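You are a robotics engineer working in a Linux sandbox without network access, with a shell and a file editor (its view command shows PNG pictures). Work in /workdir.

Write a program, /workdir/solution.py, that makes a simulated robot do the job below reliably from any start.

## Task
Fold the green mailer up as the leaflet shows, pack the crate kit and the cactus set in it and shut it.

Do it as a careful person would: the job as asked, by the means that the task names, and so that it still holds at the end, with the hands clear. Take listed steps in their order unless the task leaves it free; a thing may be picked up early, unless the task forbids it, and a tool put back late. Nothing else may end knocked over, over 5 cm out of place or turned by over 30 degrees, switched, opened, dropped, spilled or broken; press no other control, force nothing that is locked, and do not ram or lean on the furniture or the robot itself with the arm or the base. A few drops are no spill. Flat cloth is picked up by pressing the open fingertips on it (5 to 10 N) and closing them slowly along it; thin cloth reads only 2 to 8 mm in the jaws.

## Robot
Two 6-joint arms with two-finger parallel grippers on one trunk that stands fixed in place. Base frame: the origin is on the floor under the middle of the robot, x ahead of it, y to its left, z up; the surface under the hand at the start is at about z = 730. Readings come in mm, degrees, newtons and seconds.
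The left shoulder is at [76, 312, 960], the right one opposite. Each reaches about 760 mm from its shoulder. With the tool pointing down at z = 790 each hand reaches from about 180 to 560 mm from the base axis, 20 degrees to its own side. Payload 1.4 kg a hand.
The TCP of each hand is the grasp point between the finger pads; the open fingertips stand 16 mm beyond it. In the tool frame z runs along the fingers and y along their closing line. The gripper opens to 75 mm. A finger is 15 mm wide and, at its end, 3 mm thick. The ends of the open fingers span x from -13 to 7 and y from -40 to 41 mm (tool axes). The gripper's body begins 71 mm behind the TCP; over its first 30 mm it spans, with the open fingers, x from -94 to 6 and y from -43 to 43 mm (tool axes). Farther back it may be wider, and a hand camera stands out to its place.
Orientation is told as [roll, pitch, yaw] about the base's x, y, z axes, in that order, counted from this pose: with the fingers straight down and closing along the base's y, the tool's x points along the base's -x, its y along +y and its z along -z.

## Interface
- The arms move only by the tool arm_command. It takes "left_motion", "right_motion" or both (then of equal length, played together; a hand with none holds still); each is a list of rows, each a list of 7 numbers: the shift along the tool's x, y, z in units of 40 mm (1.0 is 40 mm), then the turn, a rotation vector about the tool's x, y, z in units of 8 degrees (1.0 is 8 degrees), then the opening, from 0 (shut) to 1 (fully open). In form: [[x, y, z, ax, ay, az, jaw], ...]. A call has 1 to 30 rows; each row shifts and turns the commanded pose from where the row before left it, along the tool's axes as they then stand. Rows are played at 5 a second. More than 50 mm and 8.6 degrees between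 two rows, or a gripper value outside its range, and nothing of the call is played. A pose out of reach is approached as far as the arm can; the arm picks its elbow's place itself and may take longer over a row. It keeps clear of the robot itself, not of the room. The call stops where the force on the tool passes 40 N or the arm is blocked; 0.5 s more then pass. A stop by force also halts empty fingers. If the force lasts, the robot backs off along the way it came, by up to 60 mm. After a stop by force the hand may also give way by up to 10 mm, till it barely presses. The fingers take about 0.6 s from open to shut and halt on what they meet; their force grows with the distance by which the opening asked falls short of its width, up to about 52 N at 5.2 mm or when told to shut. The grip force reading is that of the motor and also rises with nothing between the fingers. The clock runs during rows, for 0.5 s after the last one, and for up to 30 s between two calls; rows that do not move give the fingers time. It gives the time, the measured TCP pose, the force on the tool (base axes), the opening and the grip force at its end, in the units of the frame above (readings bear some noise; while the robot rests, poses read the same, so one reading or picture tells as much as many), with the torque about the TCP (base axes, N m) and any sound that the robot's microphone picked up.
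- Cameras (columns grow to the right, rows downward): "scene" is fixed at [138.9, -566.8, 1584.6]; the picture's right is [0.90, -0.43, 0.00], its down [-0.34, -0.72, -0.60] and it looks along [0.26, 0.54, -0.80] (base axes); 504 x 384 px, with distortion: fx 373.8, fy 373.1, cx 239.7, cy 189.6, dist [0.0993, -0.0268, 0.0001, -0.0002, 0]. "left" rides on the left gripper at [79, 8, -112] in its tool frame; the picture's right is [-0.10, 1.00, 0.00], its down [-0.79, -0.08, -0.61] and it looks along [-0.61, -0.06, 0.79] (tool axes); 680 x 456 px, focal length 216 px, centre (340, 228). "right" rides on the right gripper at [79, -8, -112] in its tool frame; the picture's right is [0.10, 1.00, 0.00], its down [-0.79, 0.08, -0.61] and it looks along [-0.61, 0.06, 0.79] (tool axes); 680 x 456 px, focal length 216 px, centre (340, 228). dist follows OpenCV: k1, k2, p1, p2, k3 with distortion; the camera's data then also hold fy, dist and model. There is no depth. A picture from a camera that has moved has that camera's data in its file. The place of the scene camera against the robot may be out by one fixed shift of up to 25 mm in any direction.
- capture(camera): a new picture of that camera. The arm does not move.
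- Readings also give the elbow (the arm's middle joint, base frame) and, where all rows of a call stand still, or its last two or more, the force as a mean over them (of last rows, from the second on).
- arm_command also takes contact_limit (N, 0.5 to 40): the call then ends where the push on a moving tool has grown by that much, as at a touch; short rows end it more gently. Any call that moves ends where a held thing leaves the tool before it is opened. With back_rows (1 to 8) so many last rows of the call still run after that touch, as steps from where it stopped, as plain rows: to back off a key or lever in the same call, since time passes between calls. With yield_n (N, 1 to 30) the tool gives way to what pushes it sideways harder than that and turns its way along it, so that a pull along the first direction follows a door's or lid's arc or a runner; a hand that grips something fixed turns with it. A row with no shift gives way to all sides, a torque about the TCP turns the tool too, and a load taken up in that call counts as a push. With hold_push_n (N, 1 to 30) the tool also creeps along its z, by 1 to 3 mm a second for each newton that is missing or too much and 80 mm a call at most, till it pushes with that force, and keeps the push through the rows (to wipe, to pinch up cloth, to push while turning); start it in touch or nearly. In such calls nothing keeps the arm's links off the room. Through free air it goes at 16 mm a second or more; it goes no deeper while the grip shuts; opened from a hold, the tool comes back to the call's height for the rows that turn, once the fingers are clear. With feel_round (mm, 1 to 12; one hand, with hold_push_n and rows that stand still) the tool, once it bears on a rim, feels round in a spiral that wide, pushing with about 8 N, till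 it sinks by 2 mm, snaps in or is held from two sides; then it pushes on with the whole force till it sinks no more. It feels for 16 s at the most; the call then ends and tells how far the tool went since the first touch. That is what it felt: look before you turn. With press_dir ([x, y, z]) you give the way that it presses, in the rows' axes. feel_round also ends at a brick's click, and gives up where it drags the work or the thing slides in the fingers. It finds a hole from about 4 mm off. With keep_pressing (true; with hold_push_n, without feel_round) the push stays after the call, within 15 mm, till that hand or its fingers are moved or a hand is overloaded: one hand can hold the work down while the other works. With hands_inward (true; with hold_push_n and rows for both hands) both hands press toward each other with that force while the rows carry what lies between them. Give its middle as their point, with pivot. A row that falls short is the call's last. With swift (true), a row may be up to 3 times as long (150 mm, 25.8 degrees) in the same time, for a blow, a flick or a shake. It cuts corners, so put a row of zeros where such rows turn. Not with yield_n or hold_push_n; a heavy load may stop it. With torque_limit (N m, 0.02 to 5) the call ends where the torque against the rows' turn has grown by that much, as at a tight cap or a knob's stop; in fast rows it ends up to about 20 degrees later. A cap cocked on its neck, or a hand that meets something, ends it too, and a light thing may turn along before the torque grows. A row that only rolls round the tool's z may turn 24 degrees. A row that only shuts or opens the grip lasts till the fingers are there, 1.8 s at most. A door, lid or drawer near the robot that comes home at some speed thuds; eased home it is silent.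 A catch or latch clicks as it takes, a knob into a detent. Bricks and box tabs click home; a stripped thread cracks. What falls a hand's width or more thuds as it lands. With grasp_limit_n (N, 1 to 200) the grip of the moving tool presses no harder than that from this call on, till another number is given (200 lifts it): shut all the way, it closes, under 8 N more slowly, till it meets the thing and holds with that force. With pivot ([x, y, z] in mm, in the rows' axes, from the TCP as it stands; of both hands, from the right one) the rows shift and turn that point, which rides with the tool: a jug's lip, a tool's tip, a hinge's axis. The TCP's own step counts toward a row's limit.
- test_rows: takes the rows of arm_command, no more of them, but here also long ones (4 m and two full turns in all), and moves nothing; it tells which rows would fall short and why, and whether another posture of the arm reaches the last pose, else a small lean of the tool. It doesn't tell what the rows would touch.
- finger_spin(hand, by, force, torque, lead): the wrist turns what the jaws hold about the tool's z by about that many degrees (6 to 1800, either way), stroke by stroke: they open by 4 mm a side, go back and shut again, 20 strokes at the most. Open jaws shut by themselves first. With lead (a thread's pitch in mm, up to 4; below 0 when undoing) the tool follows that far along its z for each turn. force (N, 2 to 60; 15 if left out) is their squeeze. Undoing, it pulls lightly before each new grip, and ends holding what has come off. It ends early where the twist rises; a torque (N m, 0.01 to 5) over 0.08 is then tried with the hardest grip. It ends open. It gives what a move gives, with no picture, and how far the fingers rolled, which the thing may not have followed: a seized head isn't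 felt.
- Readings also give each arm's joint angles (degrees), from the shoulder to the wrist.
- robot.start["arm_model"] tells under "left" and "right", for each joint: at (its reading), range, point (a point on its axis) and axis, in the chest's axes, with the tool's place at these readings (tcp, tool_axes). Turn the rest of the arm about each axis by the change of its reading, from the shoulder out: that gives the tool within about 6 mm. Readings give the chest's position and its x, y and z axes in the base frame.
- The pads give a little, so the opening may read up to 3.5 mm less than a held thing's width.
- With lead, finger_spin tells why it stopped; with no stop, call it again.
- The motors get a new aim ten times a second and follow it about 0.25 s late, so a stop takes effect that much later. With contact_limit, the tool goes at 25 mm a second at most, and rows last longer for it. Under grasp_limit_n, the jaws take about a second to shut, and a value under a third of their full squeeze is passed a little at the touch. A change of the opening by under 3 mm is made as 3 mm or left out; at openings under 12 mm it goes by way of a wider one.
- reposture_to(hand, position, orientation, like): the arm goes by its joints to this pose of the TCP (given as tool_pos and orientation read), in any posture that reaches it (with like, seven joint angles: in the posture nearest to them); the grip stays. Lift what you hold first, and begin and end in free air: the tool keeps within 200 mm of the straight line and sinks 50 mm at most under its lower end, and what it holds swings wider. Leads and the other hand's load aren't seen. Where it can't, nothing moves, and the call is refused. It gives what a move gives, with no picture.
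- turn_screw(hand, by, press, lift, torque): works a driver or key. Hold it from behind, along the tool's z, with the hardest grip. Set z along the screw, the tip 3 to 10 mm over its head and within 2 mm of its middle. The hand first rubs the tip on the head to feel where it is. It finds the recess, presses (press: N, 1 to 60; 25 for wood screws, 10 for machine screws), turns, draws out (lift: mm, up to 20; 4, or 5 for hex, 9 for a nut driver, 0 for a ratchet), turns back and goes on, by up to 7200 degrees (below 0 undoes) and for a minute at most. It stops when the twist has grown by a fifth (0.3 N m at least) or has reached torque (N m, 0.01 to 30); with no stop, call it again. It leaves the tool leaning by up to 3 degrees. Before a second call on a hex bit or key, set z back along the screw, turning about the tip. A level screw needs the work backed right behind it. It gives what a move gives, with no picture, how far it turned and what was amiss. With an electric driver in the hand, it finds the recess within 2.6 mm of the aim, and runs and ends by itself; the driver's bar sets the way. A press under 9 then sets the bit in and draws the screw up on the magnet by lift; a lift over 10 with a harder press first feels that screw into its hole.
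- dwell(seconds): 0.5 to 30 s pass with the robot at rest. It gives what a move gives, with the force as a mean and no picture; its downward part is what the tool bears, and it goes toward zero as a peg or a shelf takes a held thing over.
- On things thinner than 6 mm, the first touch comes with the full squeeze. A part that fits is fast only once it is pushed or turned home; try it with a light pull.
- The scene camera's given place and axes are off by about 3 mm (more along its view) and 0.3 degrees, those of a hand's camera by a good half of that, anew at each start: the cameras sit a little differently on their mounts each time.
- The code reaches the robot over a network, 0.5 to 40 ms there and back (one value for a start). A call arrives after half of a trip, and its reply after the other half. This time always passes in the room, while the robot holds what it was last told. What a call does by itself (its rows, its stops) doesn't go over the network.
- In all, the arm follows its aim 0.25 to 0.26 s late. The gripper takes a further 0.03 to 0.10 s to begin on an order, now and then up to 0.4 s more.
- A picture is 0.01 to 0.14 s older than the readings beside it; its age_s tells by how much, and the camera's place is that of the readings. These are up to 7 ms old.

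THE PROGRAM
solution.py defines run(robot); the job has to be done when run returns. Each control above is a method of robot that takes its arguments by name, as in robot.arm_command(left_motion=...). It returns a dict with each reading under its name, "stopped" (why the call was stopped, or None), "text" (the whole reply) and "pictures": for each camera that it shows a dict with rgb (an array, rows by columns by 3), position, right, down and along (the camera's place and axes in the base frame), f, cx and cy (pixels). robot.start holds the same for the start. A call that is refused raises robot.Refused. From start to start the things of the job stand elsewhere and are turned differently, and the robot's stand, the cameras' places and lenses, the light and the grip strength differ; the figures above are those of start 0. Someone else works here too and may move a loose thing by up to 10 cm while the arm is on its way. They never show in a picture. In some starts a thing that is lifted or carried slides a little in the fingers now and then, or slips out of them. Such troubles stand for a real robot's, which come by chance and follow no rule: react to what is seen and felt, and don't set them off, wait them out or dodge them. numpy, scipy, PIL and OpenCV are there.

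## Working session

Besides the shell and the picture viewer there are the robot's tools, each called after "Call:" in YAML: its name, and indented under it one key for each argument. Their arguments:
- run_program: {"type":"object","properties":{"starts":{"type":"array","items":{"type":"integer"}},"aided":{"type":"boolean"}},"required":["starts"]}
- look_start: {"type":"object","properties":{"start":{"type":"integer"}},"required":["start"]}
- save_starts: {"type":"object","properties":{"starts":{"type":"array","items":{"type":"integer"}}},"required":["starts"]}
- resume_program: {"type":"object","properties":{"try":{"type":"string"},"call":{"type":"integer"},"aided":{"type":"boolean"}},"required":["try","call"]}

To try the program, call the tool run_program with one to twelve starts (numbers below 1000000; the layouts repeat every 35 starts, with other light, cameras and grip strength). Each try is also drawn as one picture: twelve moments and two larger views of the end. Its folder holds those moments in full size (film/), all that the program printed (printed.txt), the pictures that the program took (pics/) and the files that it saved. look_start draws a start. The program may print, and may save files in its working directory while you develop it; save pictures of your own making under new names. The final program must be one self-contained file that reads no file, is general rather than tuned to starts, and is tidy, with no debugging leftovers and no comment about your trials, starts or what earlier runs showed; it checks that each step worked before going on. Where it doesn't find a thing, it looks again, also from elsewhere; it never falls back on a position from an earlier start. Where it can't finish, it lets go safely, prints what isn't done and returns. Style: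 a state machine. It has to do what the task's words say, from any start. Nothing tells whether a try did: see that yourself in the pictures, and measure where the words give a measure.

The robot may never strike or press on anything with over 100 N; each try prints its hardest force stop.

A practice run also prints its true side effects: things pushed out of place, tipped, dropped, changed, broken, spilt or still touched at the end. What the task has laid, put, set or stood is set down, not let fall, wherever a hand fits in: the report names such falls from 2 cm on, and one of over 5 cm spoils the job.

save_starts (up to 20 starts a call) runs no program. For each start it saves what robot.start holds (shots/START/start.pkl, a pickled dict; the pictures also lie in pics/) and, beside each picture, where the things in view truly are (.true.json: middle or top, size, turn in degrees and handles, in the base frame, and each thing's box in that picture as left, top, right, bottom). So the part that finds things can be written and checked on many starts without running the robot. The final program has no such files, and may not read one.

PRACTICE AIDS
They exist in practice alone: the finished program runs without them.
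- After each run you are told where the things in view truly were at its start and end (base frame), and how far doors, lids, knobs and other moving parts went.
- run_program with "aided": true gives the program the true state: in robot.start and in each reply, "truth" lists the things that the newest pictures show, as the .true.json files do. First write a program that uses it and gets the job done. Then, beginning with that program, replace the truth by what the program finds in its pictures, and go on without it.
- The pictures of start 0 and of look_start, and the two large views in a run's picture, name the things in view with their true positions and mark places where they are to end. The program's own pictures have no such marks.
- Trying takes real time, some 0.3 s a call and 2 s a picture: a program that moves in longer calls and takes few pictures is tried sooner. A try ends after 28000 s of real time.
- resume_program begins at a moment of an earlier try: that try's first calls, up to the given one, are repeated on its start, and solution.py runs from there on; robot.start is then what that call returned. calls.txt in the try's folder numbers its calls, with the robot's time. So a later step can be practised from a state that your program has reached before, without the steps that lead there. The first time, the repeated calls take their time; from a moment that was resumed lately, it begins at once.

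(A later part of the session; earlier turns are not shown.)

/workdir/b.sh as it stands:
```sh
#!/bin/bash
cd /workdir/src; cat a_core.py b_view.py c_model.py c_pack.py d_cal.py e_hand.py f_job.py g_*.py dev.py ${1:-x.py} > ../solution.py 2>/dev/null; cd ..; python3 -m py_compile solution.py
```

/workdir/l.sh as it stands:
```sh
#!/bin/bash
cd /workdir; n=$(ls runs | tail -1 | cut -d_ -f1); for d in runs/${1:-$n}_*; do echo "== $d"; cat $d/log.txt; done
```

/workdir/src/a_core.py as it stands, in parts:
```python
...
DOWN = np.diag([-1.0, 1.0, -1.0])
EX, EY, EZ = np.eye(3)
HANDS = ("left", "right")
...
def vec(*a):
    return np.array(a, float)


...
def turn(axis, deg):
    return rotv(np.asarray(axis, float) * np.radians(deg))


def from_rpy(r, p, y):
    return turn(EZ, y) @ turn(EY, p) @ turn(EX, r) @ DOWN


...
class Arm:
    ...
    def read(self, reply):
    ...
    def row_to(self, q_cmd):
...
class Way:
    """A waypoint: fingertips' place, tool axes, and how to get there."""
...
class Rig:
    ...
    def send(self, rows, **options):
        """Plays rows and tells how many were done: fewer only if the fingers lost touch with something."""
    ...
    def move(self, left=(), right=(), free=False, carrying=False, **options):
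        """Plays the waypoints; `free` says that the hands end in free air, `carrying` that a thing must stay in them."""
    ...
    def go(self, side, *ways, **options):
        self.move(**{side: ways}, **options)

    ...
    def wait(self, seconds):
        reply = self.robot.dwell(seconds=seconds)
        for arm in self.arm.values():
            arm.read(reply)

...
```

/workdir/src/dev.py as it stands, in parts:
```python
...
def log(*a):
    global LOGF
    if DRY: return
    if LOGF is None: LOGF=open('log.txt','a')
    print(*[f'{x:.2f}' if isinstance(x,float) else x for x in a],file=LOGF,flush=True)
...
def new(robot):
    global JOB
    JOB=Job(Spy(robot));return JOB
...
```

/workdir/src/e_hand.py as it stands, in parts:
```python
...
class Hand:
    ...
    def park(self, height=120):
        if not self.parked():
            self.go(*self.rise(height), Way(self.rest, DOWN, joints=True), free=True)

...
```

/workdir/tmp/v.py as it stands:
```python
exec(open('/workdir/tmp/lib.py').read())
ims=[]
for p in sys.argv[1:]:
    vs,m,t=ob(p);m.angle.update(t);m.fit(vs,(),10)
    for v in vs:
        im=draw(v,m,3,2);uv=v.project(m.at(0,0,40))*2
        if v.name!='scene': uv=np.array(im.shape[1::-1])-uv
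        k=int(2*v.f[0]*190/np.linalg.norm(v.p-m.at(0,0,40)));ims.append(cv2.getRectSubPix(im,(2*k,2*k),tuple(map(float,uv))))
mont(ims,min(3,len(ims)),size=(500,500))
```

```bash
cd /workdir && cat >> src/dev.py <<'E'
def drift(job,tag=''):
    rig=job.rig;Q={s:[] for s in HANDS};A=rig.arm
    for sg in (1,-1):
        rig.send({s:[A[s].row_to(A[s].q_aim+sg*d) for d in (1.2,2.5,2.5,1.2,0,0)] for s in HANDS})
        for s in HANDS: Q[s].append(A[s].q.copy());A[s].way[:]=-sg
    f=lambda x:' '.join(f'{v:.2f}' for v in x)
    log('drift',tag,*[f"{s[0]}: {f(np.mean(Q[s],0)-A[s].q_aim)} half {f((Q[s][0]-Q[s][1])/2)}" for s in HANDS])
E
cat > src/x.py <<'E'
@guard
def run(robot):
    j=new(robot);rig=j.rig
    rig.move(**{h.side:[Way(h.rest,DOWN,jaw=0,joints=True)] for h in(j.left,j.right)})
    q=rig.arm['right'].q.copy();rig.wait(2);log('creep',(rig.arm['right'].q-q)*100)
    drift(j,'first')
    def anchor():
        for s,a in rig.arm.items():
            p,R=a.cmd;M=R@DOWN.T
            rpy=np.degrees([np.arctan2(M[2,1],M[2,2]),-np.arcsin(M[2,0]),np.arctan2(M[1,0],M[0,0])])
            t=rig.robot.t
            r=rig.robot.reposture_to(hand=s,position=p.tolist(),orientation=rpy.tolist(),like=rig.reply[s+'_joint angles']);a.read(r)
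            log(r['t']-t,r['text'][:0],[l for l in r['text'].split('\n') if not l.startswith(('left_','right_','chest','t:'))],a.read_pose[0]-p)
    anchor();drift(j,'anchored')
    for a in rig.arm.values(): a.cmd=(a.cmd[0]+vec(5,0,5),turn(EY,1)@a.cmd[1])
    drift(j,'spoilt');anchor();drift(j,'anchored')
    for k in range(3):
        j.right.go(Way(vec(420,-60,800),from_rpy(20,-20,50),joints=True));j.right.park()
        j.left.go(Way(vec(420,60,800),from_rpy(20,-20,50),joints=True));j.left.park()
    q=rig.arm['left'].q.copy();rig.wait(2);log('creep',(rig.arm['left'].q-q)*100)
    drift(j,'moved')
    j.right.go(Way(vec(420,-260,770),DOWN,joints=True),Way(vec(420,-260,730),speed=10),Way(push=(0,0,-22),rows=3));j.right.go(Way(rows=3));j.right.park()
    drift(j,'pressed')
E
./b.sh
```

```text
(no output)
```

Call:
run_program:
  starts: [0]
  aided: true

```text
start 0: the program ran to its end; ended at 29 s after 16 calls; force stops 0; side effects: none; picture: runs/077_start0/film.png
truly, at the start (base frame, mm): green mailer middle [398.0, 28.0, 731.0], turned -102.0 degrees; crate kit middle [585.0, 206.0, 738.0], turned -118.0 degrees; green mailer inside top [402.0, 27.0, 733.0], turned -102.0 degrees; cactus set middle [526.0, -179.0, 738.0], turned -158.0 degrees; stair tread middle [271.0, -570.0, 772.0], turned -180.0 degrees; stair tread middle [368.0, -570.0, 772.0], turned -180.0 degrees; newel post middle [470.0, -542.0, 769.0], turned 180.0 degrees; glazed roof panel middle [118.0, -560.0, 738.0], turned 180.0 degrees; stair tread middle [271.0, -662.0, 772.0], turned -180.0 degrees; stair tread middle [368.0, -662.0, 772.0], turned -180.0 degrees; pole sleeve middle [520.0, -542.0, 763.0], turned 180.0 degrees; green mailer left inner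 wall middle [434.0, 200.0, 731.0], turned to -0.0 degrees (shut 90.0, open 0.0); tiled stair base middle [520.0, -675.0, 839.0], turned 180.0 degrees; green mailer right inner wall middle [363.0, -145.0, 731.0], turned to -0.0 degrees (shut 90.0, open 0.0); green mailer left wall top middle [428.0, 169.0, 731.0], turned to -0.0 degrees (shut 90.0, open 0.0); green mailer right wall top middle [369.0, -114.0, 731.0], turned to -0.0 degrees (shut 90.0, open 0.0)
truly, at the end (base frame, mm): green mailer middle [398.0, 28.0, 731.0], turned -102.0 degrees; crate kit middle [585.0, 206.0, 738.0], turned -118.0 degrees; green mailer inside top [402.0, 27.0, 733.0], turned -102.0 degrees; cactus set middle [526.0, -179.0, 738.0], turned -158.0 degrees; stair tread middle [271.0, -570.0, 772.0], turned -180.0 degrees; stair tread middle [368.0, -570.0, 772.0], turned -180.0 degrees; newel post middle [470.0, -542.0, 769.0], turned 180.0 degrees; glazed roof panel middle [118.0, -560.0, 738.0], turned 180.0 degrees; green mailer left inner wall middle [434.0, 200.0, 731.0], turned to -0.0 degrees (shut 90.0, open 0.0); green mailer left front ear middle [345.0, 142.0, 731.0], turned to -0.0 degrees (shut 90.0, open 0.0); green mailer right inner wall middle [363.0, -145.0, 731.0], turned to -0.0 degrees (shut 90.0, open 0.0); green mailer left wall top middle [428.0, 169.0, 731.0], turned to -0.0 degrees (shut 90.0, open 0.0); stair tread middle [271.0, -662.0, 772.0], turned -180.0 degrees; pole sleeve middle [520.0, -542.0, 763.0], turned 180.0 degrees; stair tread middle [368.0, -662.0, 772.0], turned -180.0 degrees; green mailer left outer wall middle [421.0, 138.0, 731.0], turned to -0.0 degrees (shut 90.0, open 0.0)
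truly, parts that move: green mailer left inner wall turns from 90 (shut) to 0 (open) degrees: -0 at the start, -0 to -0 on the way, -0 at the end; green mailer right inner wall turns from 90 (shut) to 0 (open) degrees: -0 at the start, -0 to -0 on the way, -0 at the end; green mailer left wall top turns from 90 (shut) to 0 (open) degrees: -0 at the start, -0 to -0 on the way, -0 at the end; green mailer right wall top turns from 90 (shut) to 0 (open) degrees: -0 at the start, -0 to -0 on the way, -0 at the end; green mailer left front ear turns from 90 (shut) to 0 (open) degrees: -0 at the start, -0 to -0 on the way, -0 at the end; green mailer left outer wall turns from 90 (shut) to 0 (open) degrees: -0 at the start, -0 to -0 on the way, -0 at the end; green mailer right back ear turns from 90 (shut) to 0 (open) degrees: 0 at the start, 0 to 0 on the way, 0 at the end; green mailer right outer wall turns from 90 (shut) to 0 (open) degrees: -0 at the start, -0 to -0 on the way, -0 at the end
```

```bash
cd /workdir && ./l.sh | cut -c1-260
```

```text
== runs/077_start0
creep [ 1.6  3.5 -1.5  2.8  1.5  1.6]
drift first l: 0.23 0.15 0.25 -0.33 0.20 0.23 half -0.15 0.43 0.43 0.27 0.30 -0.25 r: -0.00 0.05 0.04 0.04 -0.01 0.02 half 0.41 0.52 -0.05 0.38 0.31 0.33
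0.70  [] [ 3.6 -0.   1.5]
0.70  [] [ 1.  -0.4  0.4]
drift anchored l: 0.16 0.11 -0.00 0.06 0.10 0.23 half 0.14 0.45 0.33 0.24 0.18 0.06 r: 0.07 0.29 -0.12 0.18 0.07 0.02 half 0.51 0.23 0.40 0.22 0.41 0.56
drift spoilt l: -0.65 -1.33 2.56 -2.05 -0.34 -0.55 half 0.34 0.21 0.43 0.34 0.26 0.39 r: -0.56 -1.48 2.66 -1.86 -0.37 -0.66 half 0.06 0.46 0.09 0.40 0.26 0.06
0.80  [] [-1.6 -0.2 -0.2]
0.70  [] [-1.9  0.7 -1.1]
drift anchored l: -0.06 -0.16 0.29 -0.16 0.02 -0.24 half 0.23 0.60 0.20 0.19 0.08 0.36 r: -0.22 -0.10 0.15 -0.14 -0.04 -0.17 half 0.09 0.52 0.36 0.06 0.17 0.09
EXC Trouble('the left hand cannot reach [420.  60. 800.]') ['run:j.left.go(Way(vec(420,60,800),from_rpy(20,-20,50),', 'plan:raise Trouble("the %s hand cannot reach %s" % (arm']
```

```bash
cd /workdir && sed -n '/^CK r275/,$p' runs/073_start79/log.txt | grep -v "stops so far: 1, the hardest at 40 N'\]$" | cut -c1-170 | tail -32; python3 tmp/v.py 073_start79/ob_354.pkl
```

```text
308 seen lrs 0.82 [379.2  20.2 -90.1] Lfe~79 Ro~87 Rt~58 Ri~54 Rw~0 :: Rt=76 |392,24,-89
310 seen l 0.82 [374.8  21.1 -90.3] F~73 Lfe~79 Rt~58 Ri~54 ::  |392,24,-89
315 took l:(12,-53,30) e(-3,7,3) F(1,-2,3) g2 :: F=70 Rbe=89 Rt=74 Ri=105 |396,23,-89 tilt 1
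324 seen lrs 0.84 [411.7  -0.2 -90.4] Lfe~79 Rt~58 Rw~0 :: Rt=72 |422,4,-90
326 lid l:(28,48,133) e(2,-3,-8) F(-0,-2,2) g2 :: lid=9 Ri=107 |418,4,-89
328 seen r 0.82 [403.3   1.  -90.4] B~83 Lfe~79 Rt~58 Ri~54 Rw~0 ::  |418,4,-89
330 up r:(64,-3,70) e(-1,0,4) F(1,-0,-2) g75 l:(26,69,133) e(4,-0,-9) F(-0,-3,2) g2 :: lid=5 |418,4,-89 tilt 3
331 seen r 0.74 [408.4   1.7 -89.5] B~79 Ro~90 Rt~58 Ri~54 Rw~0 ::  |418,4,-89 tilt 3
333 over r:(50,-4,30) e(-1,-1,3) F(2,-2,0) g36 :: B=85 lid=8 |418,9,-87
337 shut r:(73,-4,21) e(-2,0,2) F(-1,1,0) g9 :: lid=6 Rt=65 Ri=115 |420,8,-88 tilt 1
338 rocked r:(64,-6,16) e(-12,-3,-2) F(-2,1,9) g9 :: Rt=71 Ri=109 |423,19,-89 tilt 4
340 shut r:(78,-7,17) e(2,-3,-2) F(-1,1,-1) g9 :: B=81 Rt=66 Ri=114 |426,4,-88 tilt 1
341 rocked r:(68,-17,8) e(-7,-14,-10) F(-3,2,12) g9 :: Rt=71 Ri=109 |420,14,-88 tilt 3
343 shut r:(72,-2,23) e(-3,2,4) F(-1,2,-0) g9 :: Rt=63 Ri=117 |421,10,-88 tilt 1
344 rocked r:(70,-10,8) e(-6,-7,-10) F(-4,4,12) g9 :: Rt=72 Ri=108 |422,12,-89 tilt 2
MISHAP the right tab is not in its slot ['roll_side']
CK r351 RETRY the right tab is not in its slot call 351 t 831 21:45 cpu 69
354 seen lrs 0.85 [410.5   4.5 -89.4] Lfe~79 Ro~87 Rt~60 Ri~88 ::  |421,8,-89
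356 lid l:(28,48,135) e(2,-3,-6) F(-1,1,2) g2 :: B=83 |419,9,-88
358 seen r 0.90 [403.1   5.6 -89.3] B~83 Lfe~79 Rt~60 Ri~88 ::  |419,9,-88
360 up r:(63,-3,70) e(-2,1,4) F(-1,-0,-1) g75 l:(27,70,135) e(4,0,-7) F(-1,-2,0) g2 ::  |419,9,-88 tilt 4
361 seen r 0.67 [410.5   7.3 -88.5] F~73 B~80 Ro~90 Rt~60 Ri~88 ::  |419,9,-88 tilt 4
363 over r:(55,13,45) e(3,15,18) F(7,-6,8) g36 :: F=68 B=85 lid=13 |420,17,-84 tilt 6
367 shut r:(72,-4,21) e(-3,-0,2) F(-1,1,-0) g8 :: B=82 lid=3 Rt=64 Ri=116 |425,15,-87 tilt 1
368 rocked r:(65,-7,16) e(-11,-4,-2) F(-3,1,10) g9 :: Rt=72 Ri=108 |426,23,-88 tilt 3
370 shut r:(75,-7,19) e(0,-3,-0) F(-2,2,-2) g9 :: Rt=67 Ri=113 |433,12,-87 tilt 1
371 rocked r:(70,-25,3) e(-5,-22,-15) F(-6,2,9) g9 :: Rt=71 Ri=109 |418,18,-87 tilt 2
373 shut r:(75,-8,19) e(0,-4,-1) F(-3,3,-2) g9 :: B=80 Rt=66 Ri=114 |431,11,-87 tilt 1
374 rocked r:(68,-23,4) e(-8,-20,-14) F(-6,2,11) g9 :: Rt=72 Ri=108 |421,21,-86 tilt 2
MISHAP the right tab is not in its slot ['roll_side']
CK r381 RETRY the right tab is not in its slot call 381 t 900 21:47 cpu 72
GAVE UP
```

View /workdir/tmp/a.png

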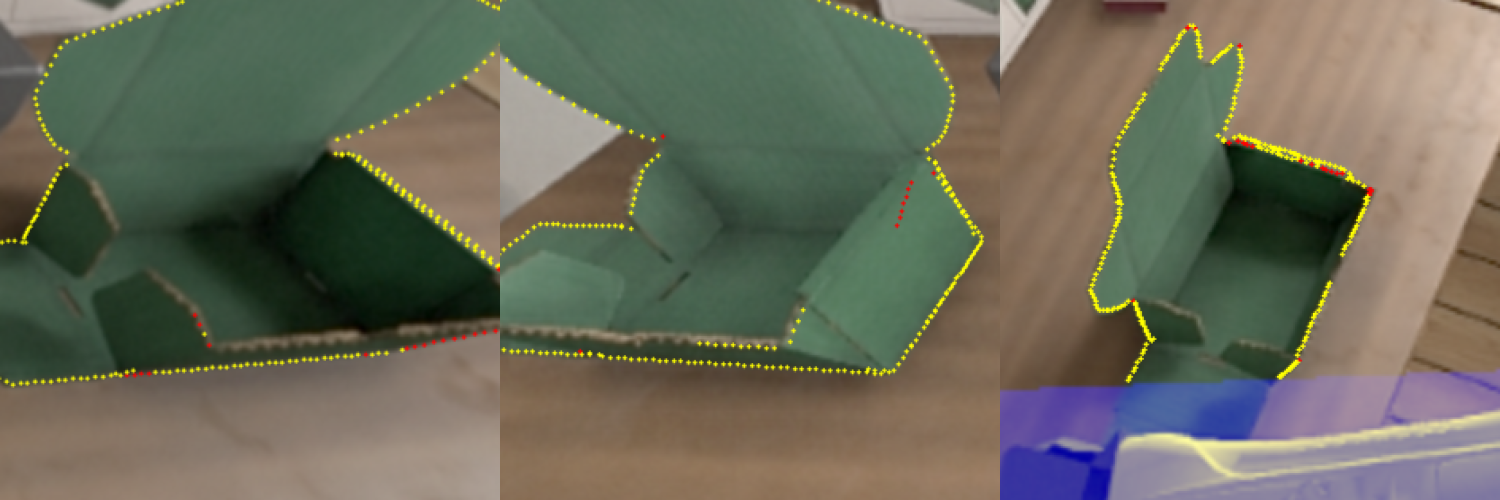

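```bash
cd /workdir && sed -n '/^CK s7/,$p' runs/073_start97/log.txt | grep -v "^CK" | cut -c1-150 | head -16; grep -l "rocked" runs/0[4-6]*/log.txt | tail -3 | while read f; do echo $f; grep -B5 -A1 "rocked" $f | cut -c1-170 | head -16; done
```

```text
272 took r:(41,-53,29) e(1,0,-0) F(-0,-1,-1) g2 :: F=78 B=81 Lbe=89 |398,-3,-88
275 seen l 0.89 [388.4  -9.9 -89.4] B~81 ::  |397,-3,-88
285 144 l:(57,-30,17) e(1,-3,-2) F(1,2,-1) g0 :: Lfe=146 |399,-6,-89
293 seen lrs 0.92 [387.9 -12.7 -90.5] F~76 B~81 Lfe~-1 :: Lfe=87 |399,-6,-89
296 took r:(38,-52,29) e(-0,0,-1) F(0,1,-0) g2 :: F=76 |399,-6,-89
299 seen l 0.88 [390.  -11.9 -90.5] B~80 Lfe~-1 ::  |399,-6,-89
310 144 l:(59,-31,17) e(3,-2,-2) F(0,2,-1) g0 :: Lfe=143 |399,-6,-89
318 seen lrs 0.91 [386.7 -14.  -90.7] F~74 B~80 Lfe~-0 :: Lfe=87 |398,-6,-89
320 seen r 0.78 [389.  -13.  -90.6] F~104 Lfe~-0 ::  |398,-6,-89
324 took r:(15,-35,38) e(1,7,9) F(2,-2,10) g3 :: F=93 B=74 |409,-6,-91 tilt 7
333 seen lrs 0.68 [411.5  -3.5 -91.5] Lfe~-0 ::  |423,5,-90
338 took r:(39,-34,35) e(0,6,5) F(-0,0,5) g2 :: Ro=2 |432,9,-91 tilt 9
341 seen l 0.77 [429.1  -3.2 -92.1] F~104 B~68 Lfe~-0 ::  |431,8,-91 tilt 7
348 60 l:(101,-6,23) e(-2,13,4) F(-0,-1,1) g0 ::  |446,6,-92 tilt 5
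356 seen lrs 0.93 [436.8  -1.8 -93.2] F~81 B~74 Lfe~-4 ::  |445,6,-92
358 seen r 0.92 [436.5  -0.8 -93.2] F~83 Lfe~-4 :: F=84 |445,6,-92
runs/055_start0/log.txt
221 up r:(95,-5,106) e(2,-1,-3) F(2,-1,-2) g0 l:(31,77,141) e(8,2,-1) F(2,-3,3) g2 :: B=79 Ro=77 Rt=8 Ri=7 |408,-12,-90 tilt 1
222 seen r 0.96 [407.8  -1.4 -87.9] B~77 Ro~76 ::  |408,-12,-90 tilt 1
224 over r:(58,1,31) e(7,4,5) F(5,-4,4) g36 :: B=88 Rfe=89 Rbe=89 Ro=89 Rt=98 Ri=51 Rw=7 |408,-12,-88
228 shut r:(70,3,26) e(-4,6,5) F(-2,3,1) g9 :: B=86 Rt=66 Ri=114 Rw=4 |410,-5,-89 tilt 1
   # 229 ['heard: click']
229 rocked r:(71,0,21) e(-5,3,3) F(-2,1,14) g9 :: F=88 B=88 Rt=85 Ri=96 |410,-5,-89 tilt 1
232 seen r 0.90 [410.4   5.4 -86.9] B~87 Ro~90 Rt~90 Ri~90 ::  |410,-5,-89
--
249 up l:(97,-2,106) e(4,1,-3) F(0,1,-1) g0 r:(26,80,143) e(4,5,2) F(-1,3,5) g2 :: B=89 Lbe=88 Lo=78 Lt=7 Li=6 |417,-9,-88 tilt 10
250 seen l 0.46 [413.3   5.6 -86.9] B~80 Lbe~83 Lo~80 Rt~90 ::  |417,-9,-88 tilt 10
252 over l:(47,0,33) e(-4,3,5) F(4,-3,3) g36 :: Lo=90 Lt=99 Li=40 |414,-9,-90
256 shut l:(65,5,26) e(-9,9,6) F(-3,1,0) g9 :: Lt=66 Li=114 |419,-17,-90 tilt 1
   # 257 ['heard: click']
257 rocked l:(62,3,21) e(-13,6,2) F(-3,1,11) g9 :: Lt=82 Li=98 |421,-21,-88 tilt 3
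260 seen l 0.89 [422.7  -3.7 -86.7] B~88 lid~3 Lo~91 Lt~90 Li~90 Rt~90 :: F=89 |421,-15,-88
```

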